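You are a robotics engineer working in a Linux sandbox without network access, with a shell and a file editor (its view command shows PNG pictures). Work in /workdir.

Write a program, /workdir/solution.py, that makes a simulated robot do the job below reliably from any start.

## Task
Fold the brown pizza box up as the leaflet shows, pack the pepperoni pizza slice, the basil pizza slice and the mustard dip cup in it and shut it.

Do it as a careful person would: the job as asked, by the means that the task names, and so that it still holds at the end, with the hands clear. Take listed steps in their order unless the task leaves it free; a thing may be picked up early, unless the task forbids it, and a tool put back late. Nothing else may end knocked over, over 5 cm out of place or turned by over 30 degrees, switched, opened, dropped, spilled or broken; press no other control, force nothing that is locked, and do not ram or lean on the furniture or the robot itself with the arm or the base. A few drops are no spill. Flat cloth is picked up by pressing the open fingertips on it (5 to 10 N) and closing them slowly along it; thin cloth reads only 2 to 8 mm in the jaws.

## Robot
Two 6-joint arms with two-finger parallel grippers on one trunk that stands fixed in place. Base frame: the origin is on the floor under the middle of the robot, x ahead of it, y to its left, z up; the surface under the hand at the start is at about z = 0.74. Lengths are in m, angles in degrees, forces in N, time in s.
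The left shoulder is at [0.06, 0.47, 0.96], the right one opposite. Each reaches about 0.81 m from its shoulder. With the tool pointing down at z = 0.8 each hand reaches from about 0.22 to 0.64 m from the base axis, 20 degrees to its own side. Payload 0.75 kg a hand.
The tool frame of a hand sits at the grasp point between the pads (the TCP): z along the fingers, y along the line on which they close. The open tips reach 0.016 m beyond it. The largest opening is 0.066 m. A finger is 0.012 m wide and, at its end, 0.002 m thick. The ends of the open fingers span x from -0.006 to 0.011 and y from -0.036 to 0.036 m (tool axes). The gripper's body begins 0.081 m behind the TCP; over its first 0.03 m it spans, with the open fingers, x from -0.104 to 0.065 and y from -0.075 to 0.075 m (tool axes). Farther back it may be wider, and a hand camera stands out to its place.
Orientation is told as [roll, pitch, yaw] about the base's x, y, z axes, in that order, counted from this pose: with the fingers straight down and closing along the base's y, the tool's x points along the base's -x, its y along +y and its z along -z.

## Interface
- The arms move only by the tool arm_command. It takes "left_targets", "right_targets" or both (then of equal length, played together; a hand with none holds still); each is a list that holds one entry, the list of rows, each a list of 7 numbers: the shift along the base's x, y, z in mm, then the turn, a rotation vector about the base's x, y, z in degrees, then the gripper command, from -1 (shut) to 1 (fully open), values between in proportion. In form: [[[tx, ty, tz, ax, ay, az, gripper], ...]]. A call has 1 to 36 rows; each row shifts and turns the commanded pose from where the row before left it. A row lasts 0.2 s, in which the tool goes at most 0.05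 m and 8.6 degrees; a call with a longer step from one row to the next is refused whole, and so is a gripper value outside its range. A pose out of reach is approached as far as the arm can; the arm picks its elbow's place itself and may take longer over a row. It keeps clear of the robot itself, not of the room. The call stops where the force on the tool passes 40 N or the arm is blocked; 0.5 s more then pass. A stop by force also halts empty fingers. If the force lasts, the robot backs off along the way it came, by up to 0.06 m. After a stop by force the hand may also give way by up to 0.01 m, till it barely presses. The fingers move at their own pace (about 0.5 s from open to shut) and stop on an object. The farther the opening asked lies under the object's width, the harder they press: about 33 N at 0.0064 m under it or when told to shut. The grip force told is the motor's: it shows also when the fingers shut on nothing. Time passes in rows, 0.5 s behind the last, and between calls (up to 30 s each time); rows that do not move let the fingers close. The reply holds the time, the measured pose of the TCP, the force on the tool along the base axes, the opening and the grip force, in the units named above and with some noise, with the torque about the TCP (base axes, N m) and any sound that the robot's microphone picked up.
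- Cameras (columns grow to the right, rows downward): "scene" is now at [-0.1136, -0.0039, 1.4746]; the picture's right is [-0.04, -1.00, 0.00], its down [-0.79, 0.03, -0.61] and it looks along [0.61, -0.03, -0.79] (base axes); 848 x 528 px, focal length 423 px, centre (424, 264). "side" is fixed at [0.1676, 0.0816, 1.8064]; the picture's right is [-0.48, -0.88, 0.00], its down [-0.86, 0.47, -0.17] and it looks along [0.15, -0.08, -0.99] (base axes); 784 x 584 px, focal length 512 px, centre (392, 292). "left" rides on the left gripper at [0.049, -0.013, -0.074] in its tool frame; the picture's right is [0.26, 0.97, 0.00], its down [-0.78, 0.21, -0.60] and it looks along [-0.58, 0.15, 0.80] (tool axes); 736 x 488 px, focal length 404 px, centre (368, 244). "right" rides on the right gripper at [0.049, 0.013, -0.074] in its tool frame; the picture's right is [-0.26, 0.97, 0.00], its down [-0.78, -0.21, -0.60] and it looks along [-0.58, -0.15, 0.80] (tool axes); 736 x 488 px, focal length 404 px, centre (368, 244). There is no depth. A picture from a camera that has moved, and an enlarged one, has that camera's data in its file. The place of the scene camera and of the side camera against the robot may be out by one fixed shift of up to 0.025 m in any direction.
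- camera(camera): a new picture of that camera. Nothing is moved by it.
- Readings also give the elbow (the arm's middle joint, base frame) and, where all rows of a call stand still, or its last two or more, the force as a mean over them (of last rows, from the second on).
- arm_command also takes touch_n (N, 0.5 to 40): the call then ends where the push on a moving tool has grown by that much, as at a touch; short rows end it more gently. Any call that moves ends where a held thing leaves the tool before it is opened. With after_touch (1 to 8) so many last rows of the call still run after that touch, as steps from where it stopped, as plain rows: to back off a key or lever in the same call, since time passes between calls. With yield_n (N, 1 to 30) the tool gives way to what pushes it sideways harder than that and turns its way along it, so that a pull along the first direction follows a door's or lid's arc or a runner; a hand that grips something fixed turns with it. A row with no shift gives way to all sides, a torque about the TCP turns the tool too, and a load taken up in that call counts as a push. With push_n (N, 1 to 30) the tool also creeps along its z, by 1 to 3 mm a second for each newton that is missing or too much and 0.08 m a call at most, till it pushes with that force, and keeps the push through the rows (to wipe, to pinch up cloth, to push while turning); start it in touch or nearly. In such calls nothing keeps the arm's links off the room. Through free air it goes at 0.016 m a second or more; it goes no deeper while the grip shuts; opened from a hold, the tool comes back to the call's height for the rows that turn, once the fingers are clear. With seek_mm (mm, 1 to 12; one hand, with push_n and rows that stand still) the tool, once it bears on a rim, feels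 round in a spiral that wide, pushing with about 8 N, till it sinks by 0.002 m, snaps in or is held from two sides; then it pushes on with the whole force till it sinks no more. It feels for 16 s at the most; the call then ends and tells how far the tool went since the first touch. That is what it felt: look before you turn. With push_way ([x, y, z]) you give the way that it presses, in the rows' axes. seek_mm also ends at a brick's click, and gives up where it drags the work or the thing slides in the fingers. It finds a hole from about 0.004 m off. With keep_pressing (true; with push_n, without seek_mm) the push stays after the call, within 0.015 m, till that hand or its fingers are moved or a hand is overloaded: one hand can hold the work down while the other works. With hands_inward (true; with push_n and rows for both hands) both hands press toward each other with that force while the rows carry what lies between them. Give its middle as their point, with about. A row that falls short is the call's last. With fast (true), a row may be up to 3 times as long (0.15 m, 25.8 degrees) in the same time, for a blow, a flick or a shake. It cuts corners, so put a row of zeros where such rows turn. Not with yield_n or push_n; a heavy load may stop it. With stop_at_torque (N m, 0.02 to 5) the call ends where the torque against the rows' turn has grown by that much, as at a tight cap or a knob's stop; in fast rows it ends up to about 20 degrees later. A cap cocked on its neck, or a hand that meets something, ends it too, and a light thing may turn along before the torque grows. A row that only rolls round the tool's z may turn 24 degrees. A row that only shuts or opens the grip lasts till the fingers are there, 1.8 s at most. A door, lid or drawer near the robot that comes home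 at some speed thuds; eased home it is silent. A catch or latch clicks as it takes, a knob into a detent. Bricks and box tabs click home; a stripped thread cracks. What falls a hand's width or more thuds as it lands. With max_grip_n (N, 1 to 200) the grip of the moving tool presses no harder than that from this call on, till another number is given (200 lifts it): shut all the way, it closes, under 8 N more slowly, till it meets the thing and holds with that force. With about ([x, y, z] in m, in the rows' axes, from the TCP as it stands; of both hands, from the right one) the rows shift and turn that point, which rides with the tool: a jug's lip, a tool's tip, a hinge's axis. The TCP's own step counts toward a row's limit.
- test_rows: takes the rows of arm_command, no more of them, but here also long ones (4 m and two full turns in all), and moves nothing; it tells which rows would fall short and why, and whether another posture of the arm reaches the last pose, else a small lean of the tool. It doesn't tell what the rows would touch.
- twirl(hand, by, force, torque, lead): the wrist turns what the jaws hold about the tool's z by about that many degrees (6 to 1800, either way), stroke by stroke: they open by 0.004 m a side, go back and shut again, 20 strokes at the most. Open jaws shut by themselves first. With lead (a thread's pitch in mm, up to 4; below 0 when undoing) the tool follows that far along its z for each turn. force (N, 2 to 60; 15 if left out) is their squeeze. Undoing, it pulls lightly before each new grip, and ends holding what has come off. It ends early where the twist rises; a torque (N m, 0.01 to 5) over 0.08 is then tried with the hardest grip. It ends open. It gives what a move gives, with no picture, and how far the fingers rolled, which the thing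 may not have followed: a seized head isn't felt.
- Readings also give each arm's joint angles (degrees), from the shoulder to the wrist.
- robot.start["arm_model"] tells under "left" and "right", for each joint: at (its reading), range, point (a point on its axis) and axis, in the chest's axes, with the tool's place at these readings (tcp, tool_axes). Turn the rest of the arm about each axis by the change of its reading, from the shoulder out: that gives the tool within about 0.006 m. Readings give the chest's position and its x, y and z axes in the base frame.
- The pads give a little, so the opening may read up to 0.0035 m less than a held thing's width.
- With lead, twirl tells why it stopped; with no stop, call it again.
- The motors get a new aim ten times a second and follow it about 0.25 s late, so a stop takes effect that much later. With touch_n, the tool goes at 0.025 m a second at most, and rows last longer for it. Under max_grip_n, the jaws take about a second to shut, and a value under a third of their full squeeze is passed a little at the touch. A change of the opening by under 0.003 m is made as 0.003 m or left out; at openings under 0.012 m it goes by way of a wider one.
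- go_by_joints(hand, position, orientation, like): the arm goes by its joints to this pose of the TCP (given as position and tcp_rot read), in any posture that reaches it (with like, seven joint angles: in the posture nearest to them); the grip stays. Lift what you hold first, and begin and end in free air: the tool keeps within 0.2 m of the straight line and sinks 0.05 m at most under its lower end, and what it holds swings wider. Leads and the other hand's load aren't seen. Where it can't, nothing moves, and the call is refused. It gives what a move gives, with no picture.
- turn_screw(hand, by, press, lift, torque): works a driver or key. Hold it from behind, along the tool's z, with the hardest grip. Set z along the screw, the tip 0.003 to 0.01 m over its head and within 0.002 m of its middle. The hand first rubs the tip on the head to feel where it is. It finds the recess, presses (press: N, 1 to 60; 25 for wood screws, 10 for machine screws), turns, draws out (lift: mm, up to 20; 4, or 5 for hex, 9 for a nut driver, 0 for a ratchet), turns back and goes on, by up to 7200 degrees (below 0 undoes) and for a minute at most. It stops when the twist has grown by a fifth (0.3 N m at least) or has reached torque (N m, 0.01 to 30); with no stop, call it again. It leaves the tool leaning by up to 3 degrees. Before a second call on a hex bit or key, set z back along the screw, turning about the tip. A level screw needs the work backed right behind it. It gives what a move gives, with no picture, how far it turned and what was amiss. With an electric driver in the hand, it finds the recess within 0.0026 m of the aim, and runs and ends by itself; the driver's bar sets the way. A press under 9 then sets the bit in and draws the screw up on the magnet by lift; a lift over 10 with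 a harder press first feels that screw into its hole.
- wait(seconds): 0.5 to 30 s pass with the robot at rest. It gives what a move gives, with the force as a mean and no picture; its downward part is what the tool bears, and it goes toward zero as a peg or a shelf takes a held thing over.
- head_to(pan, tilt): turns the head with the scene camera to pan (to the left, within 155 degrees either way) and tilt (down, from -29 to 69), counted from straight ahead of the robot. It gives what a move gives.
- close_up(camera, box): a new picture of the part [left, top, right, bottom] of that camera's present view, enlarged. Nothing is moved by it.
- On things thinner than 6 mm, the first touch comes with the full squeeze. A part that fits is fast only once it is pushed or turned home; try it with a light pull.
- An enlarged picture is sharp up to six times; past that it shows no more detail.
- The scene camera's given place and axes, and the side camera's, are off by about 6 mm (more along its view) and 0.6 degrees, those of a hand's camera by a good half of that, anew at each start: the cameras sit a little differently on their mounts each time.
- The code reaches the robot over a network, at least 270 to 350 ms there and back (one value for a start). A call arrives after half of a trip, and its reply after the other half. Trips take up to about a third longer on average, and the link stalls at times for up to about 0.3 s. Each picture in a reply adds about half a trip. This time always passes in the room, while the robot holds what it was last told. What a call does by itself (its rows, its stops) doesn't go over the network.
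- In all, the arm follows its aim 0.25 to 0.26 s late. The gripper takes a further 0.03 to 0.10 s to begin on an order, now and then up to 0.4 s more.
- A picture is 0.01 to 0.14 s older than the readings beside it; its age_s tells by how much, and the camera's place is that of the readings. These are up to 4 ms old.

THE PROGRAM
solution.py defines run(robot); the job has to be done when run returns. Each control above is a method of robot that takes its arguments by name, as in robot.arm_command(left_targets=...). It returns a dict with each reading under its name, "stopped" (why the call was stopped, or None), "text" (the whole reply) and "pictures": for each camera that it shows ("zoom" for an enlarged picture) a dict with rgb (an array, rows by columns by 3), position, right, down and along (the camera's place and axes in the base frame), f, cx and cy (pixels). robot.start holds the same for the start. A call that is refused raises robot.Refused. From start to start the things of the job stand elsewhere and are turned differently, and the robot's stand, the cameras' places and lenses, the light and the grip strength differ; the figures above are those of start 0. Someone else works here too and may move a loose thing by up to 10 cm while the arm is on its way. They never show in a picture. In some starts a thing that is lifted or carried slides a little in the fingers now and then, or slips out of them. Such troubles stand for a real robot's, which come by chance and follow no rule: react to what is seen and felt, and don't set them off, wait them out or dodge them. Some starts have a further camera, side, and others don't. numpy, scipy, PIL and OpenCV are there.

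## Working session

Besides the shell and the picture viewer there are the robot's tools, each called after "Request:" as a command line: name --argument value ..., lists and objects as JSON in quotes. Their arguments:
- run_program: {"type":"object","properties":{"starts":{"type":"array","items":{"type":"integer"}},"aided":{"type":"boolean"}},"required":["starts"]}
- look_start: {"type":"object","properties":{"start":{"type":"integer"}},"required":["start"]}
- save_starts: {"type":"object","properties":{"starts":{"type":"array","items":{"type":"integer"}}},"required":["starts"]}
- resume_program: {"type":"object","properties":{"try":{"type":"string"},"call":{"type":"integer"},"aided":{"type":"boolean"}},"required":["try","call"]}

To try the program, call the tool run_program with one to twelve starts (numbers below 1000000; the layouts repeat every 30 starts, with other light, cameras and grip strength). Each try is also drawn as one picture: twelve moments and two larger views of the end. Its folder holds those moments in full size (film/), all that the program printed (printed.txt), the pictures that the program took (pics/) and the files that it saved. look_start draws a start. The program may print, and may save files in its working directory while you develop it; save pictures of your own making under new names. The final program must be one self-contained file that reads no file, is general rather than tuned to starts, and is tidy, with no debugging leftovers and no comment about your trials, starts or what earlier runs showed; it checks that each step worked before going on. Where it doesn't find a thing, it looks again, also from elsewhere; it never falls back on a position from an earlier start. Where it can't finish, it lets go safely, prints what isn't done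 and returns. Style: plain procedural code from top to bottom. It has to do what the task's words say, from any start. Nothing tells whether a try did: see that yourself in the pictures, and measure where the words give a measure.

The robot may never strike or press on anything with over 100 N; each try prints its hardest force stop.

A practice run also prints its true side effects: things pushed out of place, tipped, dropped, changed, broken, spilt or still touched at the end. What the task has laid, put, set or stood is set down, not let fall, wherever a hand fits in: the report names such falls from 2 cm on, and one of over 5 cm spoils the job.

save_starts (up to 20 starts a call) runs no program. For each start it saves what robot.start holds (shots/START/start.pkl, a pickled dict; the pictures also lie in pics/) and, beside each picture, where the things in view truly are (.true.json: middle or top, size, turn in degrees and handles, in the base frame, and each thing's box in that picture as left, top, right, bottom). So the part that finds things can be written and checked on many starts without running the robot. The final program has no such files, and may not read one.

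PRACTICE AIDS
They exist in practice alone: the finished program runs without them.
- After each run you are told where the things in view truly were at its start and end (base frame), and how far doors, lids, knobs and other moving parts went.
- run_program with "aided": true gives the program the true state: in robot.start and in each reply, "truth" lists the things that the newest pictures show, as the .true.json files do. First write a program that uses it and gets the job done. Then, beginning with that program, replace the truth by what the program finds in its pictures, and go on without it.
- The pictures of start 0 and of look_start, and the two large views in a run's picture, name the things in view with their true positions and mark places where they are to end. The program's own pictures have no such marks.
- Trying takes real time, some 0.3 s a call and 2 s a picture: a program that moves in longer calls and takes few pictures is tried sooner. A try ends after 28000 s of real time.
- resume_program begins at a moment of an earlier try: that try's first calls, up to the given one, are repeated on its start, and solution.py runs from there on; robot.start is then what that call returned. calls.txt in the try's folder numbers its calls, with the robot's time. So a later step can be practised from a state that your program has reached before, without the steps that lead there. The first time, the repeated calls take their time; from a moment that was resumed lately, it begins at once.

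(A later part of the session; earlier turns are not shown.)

Request:
run_program --starts '[95,221,219,122,163,193]'

```text
start 95: the program ran to its end; ended at 1090 s after 444 calls; force stops 0; side effects: none; picture: runs/088_start95/film.png
truly, at the start (base frame, m): brown pizza box middle [0.443, 0.088, 0.741], turned -174.0 degrees; pepperoni pizza slice middle [0.387, 0.403, 0.75], turned 167.0 degrees; brown pizza box inside top [0.444, 0.087, 0.743], turned -174.0 degrees; basil pizza slice middle [0.606, 0.325, 0.75], turned -5.0 degrees; mustard dip cup middle [0.544, -0.426, 0.754], turned -41.0 degrees; brown pizza box right back ear middle [0.339, -0.046, 0.741], turned to 0.0 degrees (shut 90.0, open 0.0); brown pizza box right lid wing middle [0.362, -0.166, 0.741], turned to 0.0 degrees (shut 90.0, open 0.0); brown pizza box back wall middle [0.457, -0.034, 0.741], turned to -0.0 degrees (shut 90.0, open 0.0); brown pizza box lid middle [0.469, -0.151, 0.741], turned to 0.0 degrees (shut 90.0, open 0.0); brown pizza box right side middle [0.326, 0.076, 0.741], turned to 0.0 degrees (shut 90.0, open 0.0); brown pizza box inner wall middle [0.424, 0.265, 0.741], turned to 0.0 degrees (shut 90.0, open 0.0); brown pizza box wall top middle [0.427, 0.238, 0.741], turned to -0.0 degrees (shut 90.0, open 0.0); brown pizza box front wall middle [0.43, 0.211, 0.741], turned to -0.0 degrees (shut 90.0, open 0.0); brown pizza box lid flap middle [0.481, -0.264, 0.741], turned to 0.0 degrees (shut 90.0, open 0.0); brown pizza box left back ear middle [0.574, -0.021, 0.741], turned to 0.0 degrees (shut 90.0, open 0.0); brown pizza box left lid wing middle [0.577, -0.143, 0.741], turned to 0.0 degrees (shut 90.0, open 0.0)
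truly, at the end (base frame, m): brown pizza box middle [0.378, 0.024, 0.741], turned 179.0 degrees; pepperoni pizza slice middle [0.414, 0.049, 0.753], turned 89.0 degrees; brown pizza box inside top [0.377, 0.022, 0.743], turned 179.0 degrees; basil pizza slice middle [0.346, 0.047, 0.753], turned -91.0 degrees; mustard dip cup middle [0.379, -0.032, 0.757], turned -44.0 degrees; brown pizza box wall top middle [0.379, 0.12, 0.79], turned to 89.0 degrees (shut 90.0, open 0.0)
truly, parts that move: brown pizza box right back ear turns from 90 (shut) to 0 (open) degrees: 0 at the start, -57.7 to 162.9 on the way, 89.5 at the end; brown pizza box right lid wing turns from 90 (shut) to 0 (open) degrees: 0 at the start, 0 to 148.5 on the way, 88.5 at the end; brown pizza box back wall turns from 90 (shut) to 0 (open) degrees: -0 at the start, -0 to 90.5 on the way, 89.3 at the end; brown pizza box lid turns from 90 (shut) to 0 (open) degrees: 0 at the start, 0 to 93.2 on the way, 93.2 at the end; brown pizza box right side turns from 90 (shut) to 0 (open) degrees: 0 at the start, 0 to 154.3 on the way, 90.1 at the end; brown pizza box inner wall turns from 90 (shut) to 0 (open) degrees: 0 at the start, -1.4 to 99.6 on the way, 90.2 at the end; brown pizza box wall top turns from 90 (shut) to 0 (open) degrees: -0 at the start, -0 to 98.3 on the way, 89 at the end; brown pizza box front wall turns from 90 (shut) to 0 (open) degrees: -0 at the start, -0 to 90.6 on the way, 89.4 at the end
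The box is folded, packed and shut.

start 221: the program ran to its end; ended at 1118 s after 440 calls; force stops 0; side effects: none; picture: runs/088_start221/film.png
truly, at the start (base frame, m): brown pizza box middle [0.449, 0.218, 0.741], turned 161.0 degrees; pepperoni pizza slice middle [0.383, 0.497, 0.75], turned 116.0 degrees; brown pizza box inside top [0.449, 0.216, 0.743], turned 161.0 degrees; basil pizza slice middle [0.623, 0.433, 0.75], turned -111.0 degrees; mustard dip cup middle [0.355, -0.419, 0.754], turned 40.0 degrees; brown pizza box lid middle [0.371, -0.01, 0.741], turned to 0.0 degrees (shut 90.0, open 0.0); brown pizza box right lid wing middle [0.268, 0.022, 0.741], turned to 0.0 degrees (shut 90.0, open 0.0); brown pizza box lid flap middle [0.335, -0.118, 0.741], turned to 0.0 degrees (shut 90.0, open 0.0); brown pizza box back wall middle [0.409, 0.101, 0.741], turned to -0.0 degrees (shut 90.0, open 0.0); brown pizza box left lid wing middle [0.473, -0.048, 0.741], turned to 0.0 degrees (shut 90.0, open 0.0); brown pizza box right back ear middle [0.298, 0.14, 0.741], turned to 0.0 degrees (shut 90.0, open 0.0); brown pizza box left back ear middle [0.521, 0.064, 0.741], turned to 0.0 degrees (shut 90.0, open 0.0); brown pizza box right front ear middle [0.378, 0.374, 0.741], turned to -0.0 degrees (shut 90.0, open 0.0); brown pizza box right side middle [0.338, 0.256, 0.741], turned to 0.0 degrees (shut 90.0, open 0.0); brown pizza box left side middle [0.561, 0.18, 0.741], turned to 0.0 degrees (shut 90.0, open 0.0); brown pizza box front wall middle [0.489, 0.335, 0.741], turned to -0.0 degrees (shut 90.0, open 0.0)
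truly, at the end (base frame, m): brown pizza box middle [0.369, 0.023, 0.741], turned -179.0 degrees; pepperoni pizza slice middle [0.404, 0.051, 0.753], turned 90.0 degrees; basil pizza slice middle [0.336, 0.051, 0.753], turned -89.0 degrees; mustard dip cup middle [0.369, -0.035, 0.757], turned 42.0 degrees; brown pizza box wall top middle [0.368, 0.119, 0.79], turned to 88.1 degrees (shut 90.0, open 0.0)
truly, parts that move: brown pizza box lid turns from 90 (shut) to 0 (open) degrees: 0 at the start, 0 to 91.1 on the way, 91.1 at the end; brown pizza box right lid wing turns from 90 (shut) to 0 (open) degrees: 0 at the start, 0 to 147.5 on the way, 87.9 at the end; brown pizza box lid flap turns from 90 (shut) to 0 (open) degrees: 0 at the start, -26 to 126.1 on the way, 89.2 at the end; brown pizza box back wall turns from 90 (shut) to 0 (open) degrees: -0 at the start, -0 to 90.5 on the way, 90.5 at the end; brown pizza box left lid wing turns from 90 (shut) to 0 (open) degrees: 0 at the start, 0 to 146.3 on the way, 87.8 at the end; brown pizza box right back ear turns from 90 (shut) to 0 (open) degrees: 0 at the start, -36.1 to 163 on the way, 90 at the end; brown pizza box left back ear turns from 90 (shut) to 0 (open) degrees: 0 at the start, -72 to 161.7 on the way, 90 at the end; brown pizza box right front ear turns from 90 (shut) to 0 (open) degrees: -0 at the start, -36.1 to 162.2 on the way, 89.6 at the end
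The box is folded, packed and shut.

start 219: the program ran to its end; ended at 1086 s after 439 calls; force stops 0; side effects: none; picture: runs/088_start219/film.png
truly, at the start (base frame, m): brown pizza box middle [0.435, 0.094, 0.741], turned -179.0 degrees; pepperoni pizza slice middle [0.401, 0.39, 0.75], turned 125.0 degrees; brown pizza box inside top [0.435, 0.093, 0.743], turned -179.0 degrees; basil pizza slice middle [0.641, 0.388, 0.75], turned 27.0 degrees; mustard dip cup middle [0.394, -0.335, 0.754], turned -127.0 degrees; brown pizza box right back ear middle [0.319, -0.031, 0.741], turned to 0.0 degrees (shut 90.0, open 0.0); brown pizza box back wall middle [0.437, -0.029, 0.741], turned to -0.0 degrees (shut 90.0, open 0.0); brown pizza box right lid wing middle [0.331, -0.152, 0.741], turned to 0.0 degrees (shut 90.0, open 0.0); brown pizza box right side middle [0.317, 0.092, 0.741], turned to 0.0 degrees (shut 90.0, open 0.0); brown pizza box lid middle [0.439, -0.147, 0.741], turned to 0.0 degrees (shut 90.0, open 0.0); brown pizza box inner wall middle [0.431, 0.272, 0.741], turned to 0.0 degrees (shut 90.0, open 0.0); brown pizza box wall top middle [0.432, 0.245, 0.741], turned to -0.0 degrees (shut 90.0, open 0.0); brown pizza box right front ear middle [0.314, 0.217, 0.741], turned to -0.0 degrees (shut 90.0, open 0.0); brown pizza box front wall middle [0.432, 0.218, 0.741], turned to -0.0 degrees (shut 90.0, open 0.0); brown pizza box left back ear middle [0.555, -0.026, 0.741], turned to 0.0 degrees (shut 90.0, open 0.0); brown pizza box left lid wing middle [0.548, -0.148, 0.741], turned to 0.0 degrees (shut 90.0, open 0.0)
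truly, at the end (base frame, m): brown pizza box middle [0.371, 0.015, 0.741], turned 179.0 degrees; pepperoni pizza slice middle [0.404, 0.039, 0.753], turned 90.0 degrees; brown pizza box inside top [0.371, 0.013, 0.743], turned 179.0 degrees; basil pizza slice middle [0.336, 0.038, 0.753], turned -90.0 degrees; mustard dip cup middle [0.368, -0.04, 0.757], turned -127.0 degrees; brown pizza box wall top middle [0.372, 0.111, 0.79], turned to 89.2 degrees (shut 90.0, open 0.0)
truly, parts that move: brown pizza box right back ear turns from 90 (shut) to 0 (open) degrees: 0 at the start, -49.7 to 161.6 on the way, 89.6 at the end; brown pizza box back wall turns from 90 (shut) to 0 (open) degrees: -0 at the start, -0 to 90.5 on the way, 89.5 at the end; brown pizza box right lid wing turns from 90 (shut) to 0 (open) degrees: 0 at the start, 0 to 147 on the way, 87.8 at the end; brown pizza box right side turns from 90 (shut) to 0 (open) degrees: 0 at the start, 0 to 151.9 on the way, 89.9 at the end; brown pizza box lid turns from 90 (shut) to 0 (open) degrees: 0 at the start, 0 to 92.6 on the way, 92.6 at the end; brown pizza box inner wall turns from 90 (shut) to 0 (open) degrees: 0 at the start, -1.2 to 102.7 on the way, 90 at the end; brown pizza box wall top turns from 90 (shut) to 0 (open) degrees: -0 at the start, -0 to 98.3 on the way, 89.2 at the end; brown pizza box right front ear turns from 90 (shut) to 0 (open) degrees: -0 at the start, -49.8 to 162.2 on the way, 89.6 at the end
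The box is folded, packed and shut.

start 122: the program ran to its end; ended at 1064 s after 428 calls; force stops 0; side effects: none; picture: runs/088_start122/film.png
truly, at the start (base frame, m): brown pizza box middle [0.448, 0.121, 0.741], turned -179.0 degrees; pepperoni pizza slice middle [0.328, 0.361, 0.75], turned 17.0 degrees; brown pizza box inside top [0.448, 0.119, 0.743], turned -179.0 degrees; basil pizza slice middle [0.584, 0.386, 0.75], turned -21.0 degrees; mustard dip cup middle [0.616, -0.374, 0.754], turned -42.0 degrees; brown pizza box right back ear middle [0.332, -0.004, 0.741], turned to 0.0 degrees (shut 90.0, open 0.0); brown pizza box right front ear middle [0.328, 0.244, 0.741], turned to -0.0 degrees (shut 90.0, open 0.0); brown pizza box inner wall middle [0.445, 0.298, 0.741], turned to 0.0 degrees (shut 90.0, open 0.0); brown pizza box wall top middle [0.446, 0.271, 0.741], turned to -0.0 degrees (shut 90.0, open 0.0); brown pizza box front wall middle [0.446, 0.244, 0.741], turned to -0.0 degrees (shut 90.0, open 0.0); brown pizza box right lid wing middle [0.343, -0.125, 0.741], turned to 0.0 degrees (shut 90.0, open 0.0); brown pizza box back wall middle [0.45, -0.003, 0.741], turned to -0.0 degrees (shut 90.0, open 0.0); brown pizza box lid middle [0.451, -0.121, 0.741], turned to 0.0 degrees (shut 90.0, open 0.0); brown pizza box right side middle [0.33, 0.119, 0.741], turned to 0.0 degrees (shut 90.0, open 0.0); brown pizza box left front ear middle [0.564, 0.247, 0.741], turned to -0.0 degrees (shut 90.0, open 0.0); brown pizza box left back ear middle [0.568, 0.0, 0.741], turned to 0.0 degrees (shut 90.0, open 0.0)
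truly, at the end (base frame, m): brown pizza box middle [0.376, 0.012, 0.741], turned 179.0 degrees; pepperoni pizza slice middle [0.409, 0.036, 0.753], turned 89.0 degrees; brown pizza box inside top [0.376, 0.011, 0.743], turned 179.0 degrees; basil pizza slice middle [0.342, 0.036, 0.753], turned -90.0 degrees; mustard dip cup middle [0.375, -0.044, 0.757], turned -42.0 degrees; brown pizza box wall top middle [0.378, 0.108, 0.79], turned to 87.9 degrees (shut 90.0, open 0.0)
truly, parts that move: brown pizza box right back ear turns from 90 (shut) to 0 (open) degrees: 0 at the start, -47.1 to 161.9 on the way, 89.6 at the end; brown pizza box right front ear turns from 90 (shut) to 0 (open) degrees: -0 at the start, -47.2 to 161.9 on the way, 89.6 at the end; brown pizza box inner wall turns from 90 (shut) to 0 (open) degrees: 0 at the start, -1.3 to 109.1 on the way, 91.2 at the end; brown pizza box wall top turns from 90 (shut) to 0 (open) degrees: -0 at the start, -0 to 98 on the way, 87.9 at the end; brown pizza box front wall turns from 90 (shut) to 0 (open) degrees: -0 at the start, -0 to 90.5 on the way, 89.4 at the end; brown pizza box right lid wing turns from 90 (shut) to 0 (open) degrees: 0 at the start, 0 to 147.4 on the way, 87.8 at the end; brown pizza box back wall turns from 90 (shut) to 0 (open) degrees: -0 at the start, -0 to 90.5 on the way, 89.7 at the end; brown pizza box lid turns from 90 (shut) to 0 (open) degrees: 0 at the start, 0 to 92.4 on the way, 92.4 at the end
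The box is folded, packed and shut.

start 163: the program ran to its end; ended at 762 s after 292 calls; force stops 0; side effects: none; picture: runs/088_start163/film.png
truly, at the start (base frame, m): brown pizza box middle [0.481, -0.008, 0.741], turned -167.0 degrees; pepperoni pizza slice middle [0.355, 0.39, 0.75], turned 34.0 degrees; brown pizza box inside top [0.482, -0.01, 0.743], turned -167.0 degrees; basil pizza slice middle [0.66, 0.299, 0.75], turned 169.0 degrees; mustard dip cup middle [0.438, -0.439, 0.754], turned -78.0 degrees; brown pizza box right side middle [0.366, -0.035, 0.741], turned to 0.0 degrees (shut 90.0, open 0.0); brown pizza box right back ear middle [0.394, -0.154, 0.741], turned to 0.0 degrees (shut 90.0, open 0.0); brown pizza box right front ear middle [0.338, 0.087, 0.741], turned to -0.0 degrees (shut 90.0, open 0.0); brown pizza box back wall middle [0.509, -0.128, 0.741], turned to -0.0 degrees (shut 90.0, open 0.0); brown pizza box inner wall middle [0.441, 0.165, 0.741], turned to 0.0 degrees (shut 90.0, open 0.0); brown pizza box right lid wing middle [0.432, -0.271, 0.741], turned to 0.0 degrees (shut 90.0, open 0.0); brown pizza box wall top middle [0.447, 0.139, 0.741], turned to -0.0 degrees (shut 90.0, open 0.0); brown pizza box front wall middle [0.453, 0.112, 0.741], turned to -0.0 degrees (shut 90.0, open 0.0); brown pizza box lid middle [0.536, -0.243, 0.741], turned to 0.0 degrees (shut 90.0, open 0.0); brown pizza box left side middle [0.596, 0.019, 0.741], turned to 0.0 degrees (shut 90.0, open 0.0); brown pizza box left front ear middle [0.568, 0.141, 0.741], turned to -0.0 degrees (shut 90.0, open 0.0)
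truly, at the end (base frame, m): brown pizza box middle [0.379, 0.068, 0.741], turned -180.0 degrees; pepperoni pizza slice middle [0.355, 0.39, 0.75], turned 34.0 degrees; brown pizza box inside top [0.379, 0.066, 0.743], turned -180.0 degrees; basil pizza slice middle [0.561, 0.381, 0.75], turned 168.0 degrees; mustard dip cup middle [0.46, 0.504, 0.754], turned -77.0 degrees; brown pizza box lid flap middle [0.379, -0.287, 0.742], turned to 0.0 degrees (shut 90.0, open 0.0); brown pizza box inner wall middle [0.378, 0.246, 0.742], turned to -0.0 degrees (shut 90.0, open 0.0); brown pizza box wall top middle [0.378, 0.219, 0.742], turned to 0.1 degrees (shut 90.0, open 0.0); brown pizza box front wall middle [0.378, 0.191, 0.742], turned to 0.0 degrees (shut 90.0, open 0.0); brown pizza box right front ear middle [0.315, 0.162, 0.763], turned to 94.1 degrees (shut 90.0, open 0.0); brown pizza box left front ear middle [0.444, 0.167, 0.766], turned to 84.5 degrees (shut 90.0, open 0.0); brown pizza box lid middle [0.379, -0.173, 0.741], turned to 0.0 degrees (shut 90.0, open 0.0); brown pizza box right lid wing middle [0.271, -0.177, 0.742], turned to 0.1 degrees (shut 90.0, open 0.0); brown pizza box left lid wing middle [0.488, -0.176, 0.742], turned to 0.1 degrees (shut 90.0, open 0.0)
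truly, parts that move: brown pizza box right side turns from 90 (shut) to 0 (open) degrees: 0 at the start, 0 to 151.7 on the way, 94.8 at the end; brown pizza box right back ear turns from 90 (shut) to 0 (open) degrees: 0 at the start, -48.7 to 0 on the way, -26 at the end; brown pizza box right front ear turns from 90 (shut) to 0 (open) degrees: -0 at the start, -48.7 to 94.2 on the way, 94.1 at the end; brown pizza box back wall turns from 90 (shut) to 0 (open) degrees: -0 at the start, -0 to 0.1 on the way, 0 at the end; brown pizza box inner wall turns from 90 (shut) to 0 (open) degrees: 0 at the start, 0 to 0 on the way, -0 at the end; brown pizza box right lid wing turns from 90 (shut) to 0 (open) degrees: 0 at the start, 0 to 0.1 on the way, 0.1 at the end; brown pizza box wall top turns from 90 (shut) to 0 (open) degrees: -0 at the start, -0 to 0.1 on the way, 0.1 at the end; brown pizza box front wall turns from 90 (shut) to 0 (open) degrees: -0 at the start, -0 to -0 on the way, 0 at the end
Starting this step again: the arm was stopped: stopped in row 21 (left hand): the arm was blocked; the commanded pose is now the measured one.
Starting this step again: the arm was stopped: stopped in row 21 (left hand): the arm was blocked; the commanded pose is now the measured one.
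Starting this step again: the arm was stopped: stopped in row 21 (left hand): the arm was blocked; the commanded pose is now the measured one.
Giving up, as a step failed every time. Not done: fold the near front ear; fold the far back ear; fold the near back ear; fold and lock the front wall; raise the back wall; fold the far wing of the lid; fold the near wing of the lid; fold the flap of the lid; pack the slices and the cup; shut the box

start 193: the program ran to its end; ended at 1100 s after 429 calls; force stops 0; side effects: none; picture: runs/088_start193/film.png
truly, at the start (base frame, m): brown pizza box middle [0.481, -0.008, 0.741], turned -167.0 degrees; pepperoni pizza slice middle [0.355, 0.39, 0.75], turned 34.0 degrees; brown pizza box inside top [0.482, -0.01, 0.743], turned -167.0 degrees; basil pizza slice middle [0.66, 0.298, 0.75], turned 169.0 degrees; mustard dip cup middle [0.438, -0.439, 0.754], turned -78.0 degrees; brown pizza box right side middle [0.366, -0.035, 0.741], turned to 0.0 degrees (shut 90.0, open 0.0); brown pizza box right back ear middle [0.394, -0.154, 0.741], turned to 0.0 degrees (shut 90.0, open 0.0); brown pizza box right front ear middle [0.338, 0.087, 0.741], turned to -0.0 degrees (shut 90.0, open 0.0); brown pizza box inner wall middle [0.441, 0.165, 0.741], turned to 0.0 degrees (shut 90.0, open 0.0); brown pizza box wall top middle [0.447, 0.139, 0.741], turned to -0.0 degrees (shut 90.0, open 0.0); brown pizza box front wall middle [0.453, 0.112, 0.741], turned to -0.0 degrees (shut 90.0, open 0.0); brown pizza box back wall middle [0.509, -0.128, 0.741], turned to -0.0 degrees (shut 90.0, open 0.0); brown pizza box right lid wing middle [0.431, -0.271, 0.741], turned to 0.0 degrees (shut 90.0, open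 0.0); brown pizza box lid middle [0.536, -0.243, 0.741], turned to 0.0 degrees (shut 90.0, open 0.0); brown pizza box left front ear middle [0.568, 0.14, 0.741], turned to -0.0 degrees (shut 90.0, open 0.0); brown pizza box left side middle [0.596, 0.019, 0.741], turned to 0.0 degrees (shut 90.0, open 0.0)
truly, at the end (base frame, m): brown pizza box middle [0.369, 0.017, 0.741], turned -179.0 degrees; pepperoni pizza slice middle [0.401, 0.042, 0.753], turned 91.0 degrees; brown pizza box inside top [0.369, 0.016, 0.743], turned -179.0 degrees; basil pizza slice middle [0.332, 0.041, 0.753], turned 90.0 degrees; mustard dip cup middle [0.366, -0.041, 0.757], turned -80.0 degrees; brown pizza box wall top middle [0.368, 0.113, 0.79], turned to 88.4 degrees (shut 90.0, open 0.0)
truly, parts that move: brown pizza box right side turns from 90 (shut) to 0 (open) degrees: 0 at the start, 0 to 151.2 on the way, 90 at the end; brown pizza box right back ear turns from 90 (shut) to 0 (open) degrees: 0 at the start, -46.9 to 162.4 on the way, 89.6 at the end; brown pizza box right front ear turns from 90 (shut) to 0 (open) degrees: -0 at the start, -47 to 162.1 on the way, 89.6 at the end; brown pizza box inner wall turns from 90 (shut) to 0 (open) degrees: 0 at the start, -0.5 to 100.7 on the way, 90.7 at the end; brown pizza box wall top turns from 90 (shut) to 0 (open) degrees: -0 at the start, -0.6 to 98.2 on the way, 88.4 at the end; brown pizza box front wall turns from 90 (shut) to 0 (open) degrees: -0 at the start, -0 to 90.5 on the way, 89.4 at the end; brown pizza box back wall turns from 90 (shut) to 0 (open) degrees: -0 at the start, -0 to 90.5 on the way, 89.7 at the end; brown pizza box right lid wing turns from 90 (shut) to 0 (open) degrees: 0 at the start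, 0 to 148.4 on the way, 88.4 at the end
The box is folded, packed and shut.
```

```bash
cd /workdir && ls runs/088_start163 && tail -60 runs/088_start163/calls.txt | cut -c1-260
```

```text
calls.txt
film
film.png
pics
printed.txt
solution.py
233 578.1 s arm_command
234 578.5 s close_up
235 581.3 s arm_command
236 585.5 s arm_command
237 587.3 s arm_command
238 593.8 s arm_command
239 594.3 s close_up
240 599.9 s arm_command
241 600.3 s close_up
242 603.1 s arm_command
243 603.5 s close_up
244 608.8 s arm_command
245 610.5 s arm_command
246 615.7 s arm_command
247 620.1 s arm_command
248 623.6 s arm_command
249 629.9 s arm_command
250 630.3 s close_up
251 631.1 s close_up
252 636.3 s arm_command
253 636.7 s close_up
254 639.5 s arm_command
255 643.7 s arm_command
256 645.5 s arm_command
257 651.8 s arm_command
258 652.2 s close_up
259 657.9 s arm_command
260 658.2 s close_up
261 661.2 s arm_command
262 665.4 s arm_command
263 667.2 s arm_command
264 673.9 s arm_command
265 674.3 s close_up
266 680.0 s arm_command
267 680.3 s close_up
268 683.1 s arm_command
269 683.5 s close_up
270 687.9 s arm_command
271 690.3 s arm_command
272 695.7 s arm_command
273 699.6 s arm_command
274 706.0 s arm_command
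275 706.4 s close_up
276 712.2 s arm_command
277 712.7 s close_up
278 715.5 s arm_command
279 719.7 s arm_command
280 721.5 s arm_command
281 728.1 s arm_command
282 728.5 s close_up
283 734.4 s arm_command
284 734.8 s close_up
285 737.6 s arm_command
286 738.0 s close_up
287 742.4 s arm_command
288 744.1 s arm_command
289 749.4 s arm_command
290 753.3 s arm_command
291 759.9 s arm_command
292 761.6 s arm_command
```

```bash
cd /workdir && cat src/a_motion.py
```

```text
"""Fold a pizza box from its flat blank, pack two slices and a dip cup in it, and shut it.

Lengths are in mm, angles in degrees, forces in N. Hand poses are given in the box frame: its
origin is on the table under the middle of the box's floor, X points away from the robot, Y towards
the front wall and Z up. Where the lid lies to the robot's left this frame is a mirrored one, and
the two hands swap their roles.
"""
import cv2
import numpy as np
from scipy.ndimage import map_coordinates
from scipy.optimize import least_squares
from scipy.spatial.transform import Rotation

X, Y, Z = np.eye(3)
TABLE_Z = 740.0
HANDS = ('left', 'right')
SIGN = {'left': 1, 'right': -1}
JOINTS = [0, 1, 3, 4, 5, 6]
JOINT_FRICTION = np.array([0.08, 0.75, 0.48, 0.18, 0.27, 0.19])
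JOINT_STIFFNESS = np.array([1100, 4200, 3800, 1000, 1400, 200])
OPEN = 66

S = {}


# ---------------------------------------------------------------- geometry

def sin(a):
    return np.sin(np.radians(a))


def cos(a):
    return np.cos(np.radians(a))


def angle(y, x):
    return np.degrees(np.arctan2(y, x))


def length(v):
    return np.linalg.norm(v)


def unit(v):
    return np.asarray(v, float) / length(v)


def turn(axis, a):
    k = np.array([[0, -axis[2], axis[1]], [axis[2], 0, -axis[0]], [-axis[1], axis[0], 0]])
    return np.eye(3) + sin(a) * k + (1 - cos(a)) * k @ k


def to_vector(rotation):
    return Rotation.from_matrix(rotation).as_rotvec(degrees=True)


def to_matrix(vector):
    return Rotation.from_rotvec(vector, degrees=True).as_matrix()


def swung(start, towards, a):
    """The direction that lies a degrees from start towards a direction square to it."""
    return start * cos(a) + towards * sin(a)


def box_axes(yaw):
    return turn(Z, yaw) * [1, S['mirror'], 1]


def to_world(p):
    return S['origin'] + p @ box_axes(S['yaw']).T


def to_box(p):
    return (p - S['origin']) @ box_axes(S['yaw'])


# ---------------------------------------------------------------- arm model

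def forward(hand, q):
    """TCP, tool axes, joint points and joint axes at the joint angles q."""
    zero, axes, points, tcp, tool = S[hand]['model']
    rotation, shift, places, ways = np.eye(3), np.zeros(3), [], []
    for axis, point, a in zip(axes, points, q - zero):
        places.append(rotation @ point + shift)
        ways.append(rotation @ axis)
        step = turn(axis, a)
        shift = shift + rotation @ (point - step @ point)
        rotation = rotation @ step
    return rotation @ tcp + shift, rotation @ tool, np.array(places), np.array(ways)


def inverse(hand, position, axes, q):
    """The joint angles near q for a tool pose, and by how much they miss it."""
    q = np.array(q, float)
    for _ in range(30):
        tcp, tool, places, ways = forward(hand, q)
        error = np.r_[position - tcp, 3 * to_vector(axes @ tool.T)]
        if np.abs(error).max() < 0.02:
            break
        jacobian = np.r_[np.radians(np.cross(ways, tcp - places).T), 3 * ways.T]
        step = np.linalg.solve(jacobian.T @ jacobian + 0.02 * np.eye(6), jacobian.T @ error)
        q += step / max(1, np.abs(step).max() / 15)
    return q, np.abs(error).max()


def sag(hand, q):
    """How far each soft joint gives under the arm's own weight."""
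    tcp, _, places, ways = forward(hand, q)
    links = np.array([places[2] - places[1], places[4] - places[2], tcp - places[4]])
    give = np.array([[0, 0, 0], [4.12, 0.39, 1.31], [0, 1.54, 0.51], [0, 0, 4.3], [0, 0, 0.86], [0, 0, 0]])
    return (np.cross(give @ links / 1000, -Z) * ways).sum(1)


def read_pose(hand):
    reply = S['reply']
    axes = Rotation.from_euler('xyz', reply[hand + '_tcp_rot'], degrees=True).as_matrix()
    return np.array(reply[hand + '_position']) * 1000, axes * [-1, 1, -1]


def read_joints(hand):
    return inverse(hand, *read_pose(hand), np.array(S['reply'][hand + '_joint angles'])[JOINTS])[0]


def read_gap(hand):
    return S['reply'][hand + '_grip_width'] * 1000


def true_pose(hand, q):
    """Where the tool really is when the joints read q."""
    errors = S[hand]['errors']
    tcp, tool = forward(hand, q + errors[:6])[:2]
    return tcp + errors[6:9], tool


def true_joints(hand, position, axes, q):
    errors = S[hand]['errors']
    q, miss = inverse(hand, position - errors[6:9], axes, q + errors[:6])
    return q - errors[:6], miss


def tip_offset(finger, gap):
    """The end of finger +1 or -1, or with 0 the point between them, in the tool frame."""
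    return np.array([2.5, finger * (gap / 2 + 1), 16])


def tip(hand):
    """The measured place of the working fingertip in the box frame."""
    tcp, tool = true_pose(hand, read_joints(hand))
    return to_box(tcp + tool @ tip_offset(S[hand]['finger'], read_gap(hand)))


# ---------------------------------------------------------------- motion

def command_pose(hand):
    """The command at which the soft arm comes to its planned joints and presses with its planned force."""
    arm = S[hand]
    tcp, tool, places, ways = forward(hand, arm['q'])
    load = np.cross(ways, tcp + tool @ tip_offset(arm['finger'], arm['gap']) - places) @ arm['force']
    return forward(hand, arm['q'] - sag(hand, arm['q']) + arm['slack'] + load / JOINT_STIFFNESS)[:2]


def resync(hand):
    """Plan on from where an unloaded hand has really got to."""
    S[hand].update(q=read_joints(hand), force=np.zeros(3))
    S[hand]['command'] = command_pose(hand)


def connect(robot):
    S.clear()
    S.update(robot=robot, reply=robot.start, origin=TABLE_Z * Z, yaw=0.0, mirror=1, holder=None, load=None, items={},
             casts={}, folds=dict.fromkeys(PANELS, 0.0), loose=(), bent=set(), clicks=0, locked=False)
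    chest = np.array([0, 0, 960.0])
    for hand in HANDS:
        m = robot.start['arm_model'][hand]
        model = (np.array(m['at'])[JOINTS], [unit(m['axis'][j]) for j in JOINTS],
                 np.array(m['point'])[JOINTS] * 1000 + chest, np.array(m['tcp']) * 1000 + chest,
                 to_matrix(to_vector(np.array(m['tool_axes']).T)))
        S[hand] = dict(model=model, errors=np.zeros(15), gap=OPEN, finger=0, slack=np.zeros(6))
        resync(hand)


def pose(p, along, across, **more):
    """A waypoint: a fingertip's place, the way the fingers point and the line on which they close.

    More keys: finger (the one meant; 0 for their middle), gap, force (what the tip presses with),
    rows (the least number of rows) and pace (mm a row). A waypoint without a place may have shift.
    """
    z = unit(along)
    y = unit(across - z * (z @ across))
    return dict(p=np.array(p, float), axes=np.c_[np.cross(y, z), y, z], **more)


def base_pose(p, along, across, **more):
    """Like pose, but with the place and the directions given in the base frame."""
    axes = box_axes(S['yaw'])
    return pose(to_box(np.array(p, float)), along @ axes, across @ axes * S['mirror'], **more)


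def leaning(x, y):
    """The fingers' direction when the hand's body leans by these angles towards X and Y."""
    return unit([-sin(x) / cos(x), -sin(y) / cos(y), -1])


def placed(waypoint, p, **more):
    return dict(waypoint, p=np.array(p, float), **more)


def shifted(waypoint, shift, **more):
    return dict(waypoint, p=waypoint['p'] + shift, **more)


def aim(hand, waypoint):
    """A waypoint's tip, tool axes and finger in the base frame, and the joint angles for it."""
    place = to_world(waypoint['p'])
    axes = box_axes(S['yaw']) @ waypoint['axes'] * [1, S['mirror'], 1]
    finger = waypoint.get('finger', 0) * S['mirror']
    tcp = place - axes @ tip_offset(finger, waypoint.get('gap', S[hand]['gap']))
    bearing = angle(470 - SIGN[hand] * tcp[1], tcp[0] - 60)
    q, miss = true_joints(hand, tcp, axes, np.array([bearing, 25, 85, 0, 70, bearing]))
    q[5] = (q[5] + 180) % 360 - 180
    return place, axes, finger, q, miss


def plan(hand, waypoints, pace, spin):
    """The commands and jaw gaps, one for each row, that take a hand through the waypoints."""
    arm, commands = S[hand], []
    for waypoint in waypoints:
        q0, gap0, force0 = arm['q'], arm['gap'], arm['force']
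        gap = waypoint.get('gap', gap0)
        force = box_axes(S['yaw']) @ waypoint.get('force', np.zeros(3))
        tcp, axes0 = true_pose(hand, q0)
        if 'p' in waypoint:
            end, axes, arm['finger'], q1, _ = aim(hand, waypoint)
        else:
            shift = box_axes(S['yaw']) @ waypoint.get('shift', np.zeros(3))
            end, axes, q1 = tcp + axes0 @ tip_offset(arm['finger'], gap) + shift, axes0, q0
        start = tcp + axes0 @ tip_offset(arm['finger'], gap0)
        twist, wrist = to_vector(axes @ axes0.T), np.abs(q1 - q0)[3:].max()
        by_joints = wrist > 40
        count = max(waypoint.get('rows', 1), length(end - start) / waypoint.get('pace', pace),
                    max(length(twist), by_joints * wrist) / spin)
        for t in np.linspace(0, 1, int(np.ceil(count)) + 1)[1:]:
            tool = to_matrix(twist * t) @ axes0
            if by_joints and t < 1:
                tool = true_pose(hand, q0 + (q1 - q0) * t)[1]
            arm['gap'], arm['force'] = gap0 + (gap - gap0) * t, force0 + (force - force0) * t
            tcp = start + (end - start) * t - tool @ tip_offset(arm['finger'], arm['gap'])
            q = true_joints(hand, tcp, tool, arm['q'])[0]
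            arm['slack'] = np.clip(arm['slack'] + 20 * (q - arm['q']), -JOINT_FRICTION, JOINT_FRICTION)
            arm['q'] = q
            commands.append((*command_pose(hand), arm['gap']))
    return commands


def send(commands, first, options):
    """Send as many commands as one call takes. Returns the number of the command for each row."""
    rows, numbers = {hand: [] for hand in commands}, []
    for i in range(first, len(next(iter(commands.values())))):
        steps = {hand: np.r_[c[i][0] - S[hand]['command'][0], to_vector(c[i][1] @ S[hand]['command'][1].T)]
                 for hand, c in commands.items()}
        parts = 1 + int(max(max(length(s[:3]) / 49, length(s[3:]) / 8.5) for s in steps.values()))
        if len(numbers) + parts > 36:
            break
        for hand, step in steps.items():
            rows[hand] += [[*(step / parts).tolist(), float(np.clip(commands[hand][i][2] / 33 - 1, -1, 1))]] * parts
            S[hand]['command'] = commands[hand][i][:2]
        numbers += [i] * parts
    S['reply'] = S['robot'].arm_command(**{hand + '_targets': [r] for hand, r in rows.items()}, **options)
    S['clicks'] += S['reply']['text'].count('click')
    return numbers


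def move(paths, free=False, pace=35, spin=7, **options):
    """Move hands through their waypoints together. With free, they end in free air.

    The move goes on where card slips from the fingers, and once after a jolt on a hand that holds the box down.
    """
    commands = {hand: plan(hand, [path] if isinstance(path, dict) else path, pace, spin)
                for hand, path in paths.items()}
    count, done, holder = max(map(len, commands.values())), 0, S['holder'] and S['holder'][0]
    commands = {hand: c + c[-1:] * (count - len(c)) for hand, c in commands.items()}
    while done < count:
        numbers = send(commands, done, options)
        done, stopped = numbers[-1] + 1, S['reply']['stopped']
        if not stopped:
            continue
        for hand in HANDS:
            if hand not in commands and S[hand]['force'].any():
                commands[hand] = [(*S[hand]['command'], S[hand]['gap'])] * count
        planned = {hand: dict(q=S[hand]['q'], force=S[hand]['force']) for hand in commands}
        for hand in HANDS:
            S[hand]['slack'] = np.zeros(6)
            resync(hand)
        if f'({holder} hand): the force' in stopped:
            holder = None
        elif 'left the tool' not in stopped:
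            for hand in HANDS:
                S[hand]['gap'] = read_gap(hand)
            raise RuntimeError('the arm was stopped: ' + stopped)
        for hand in commands:
            S[hand].update(planned[hand])
        done = numbers[int(stopped.split('row ')[1].split()[0].strip(':')) - 1]
    if free:
        for hand in paths:
            resync(hand)


def pause(seconds):
    S['reply'] = S['robot'].wait(seconds=seconds)
```

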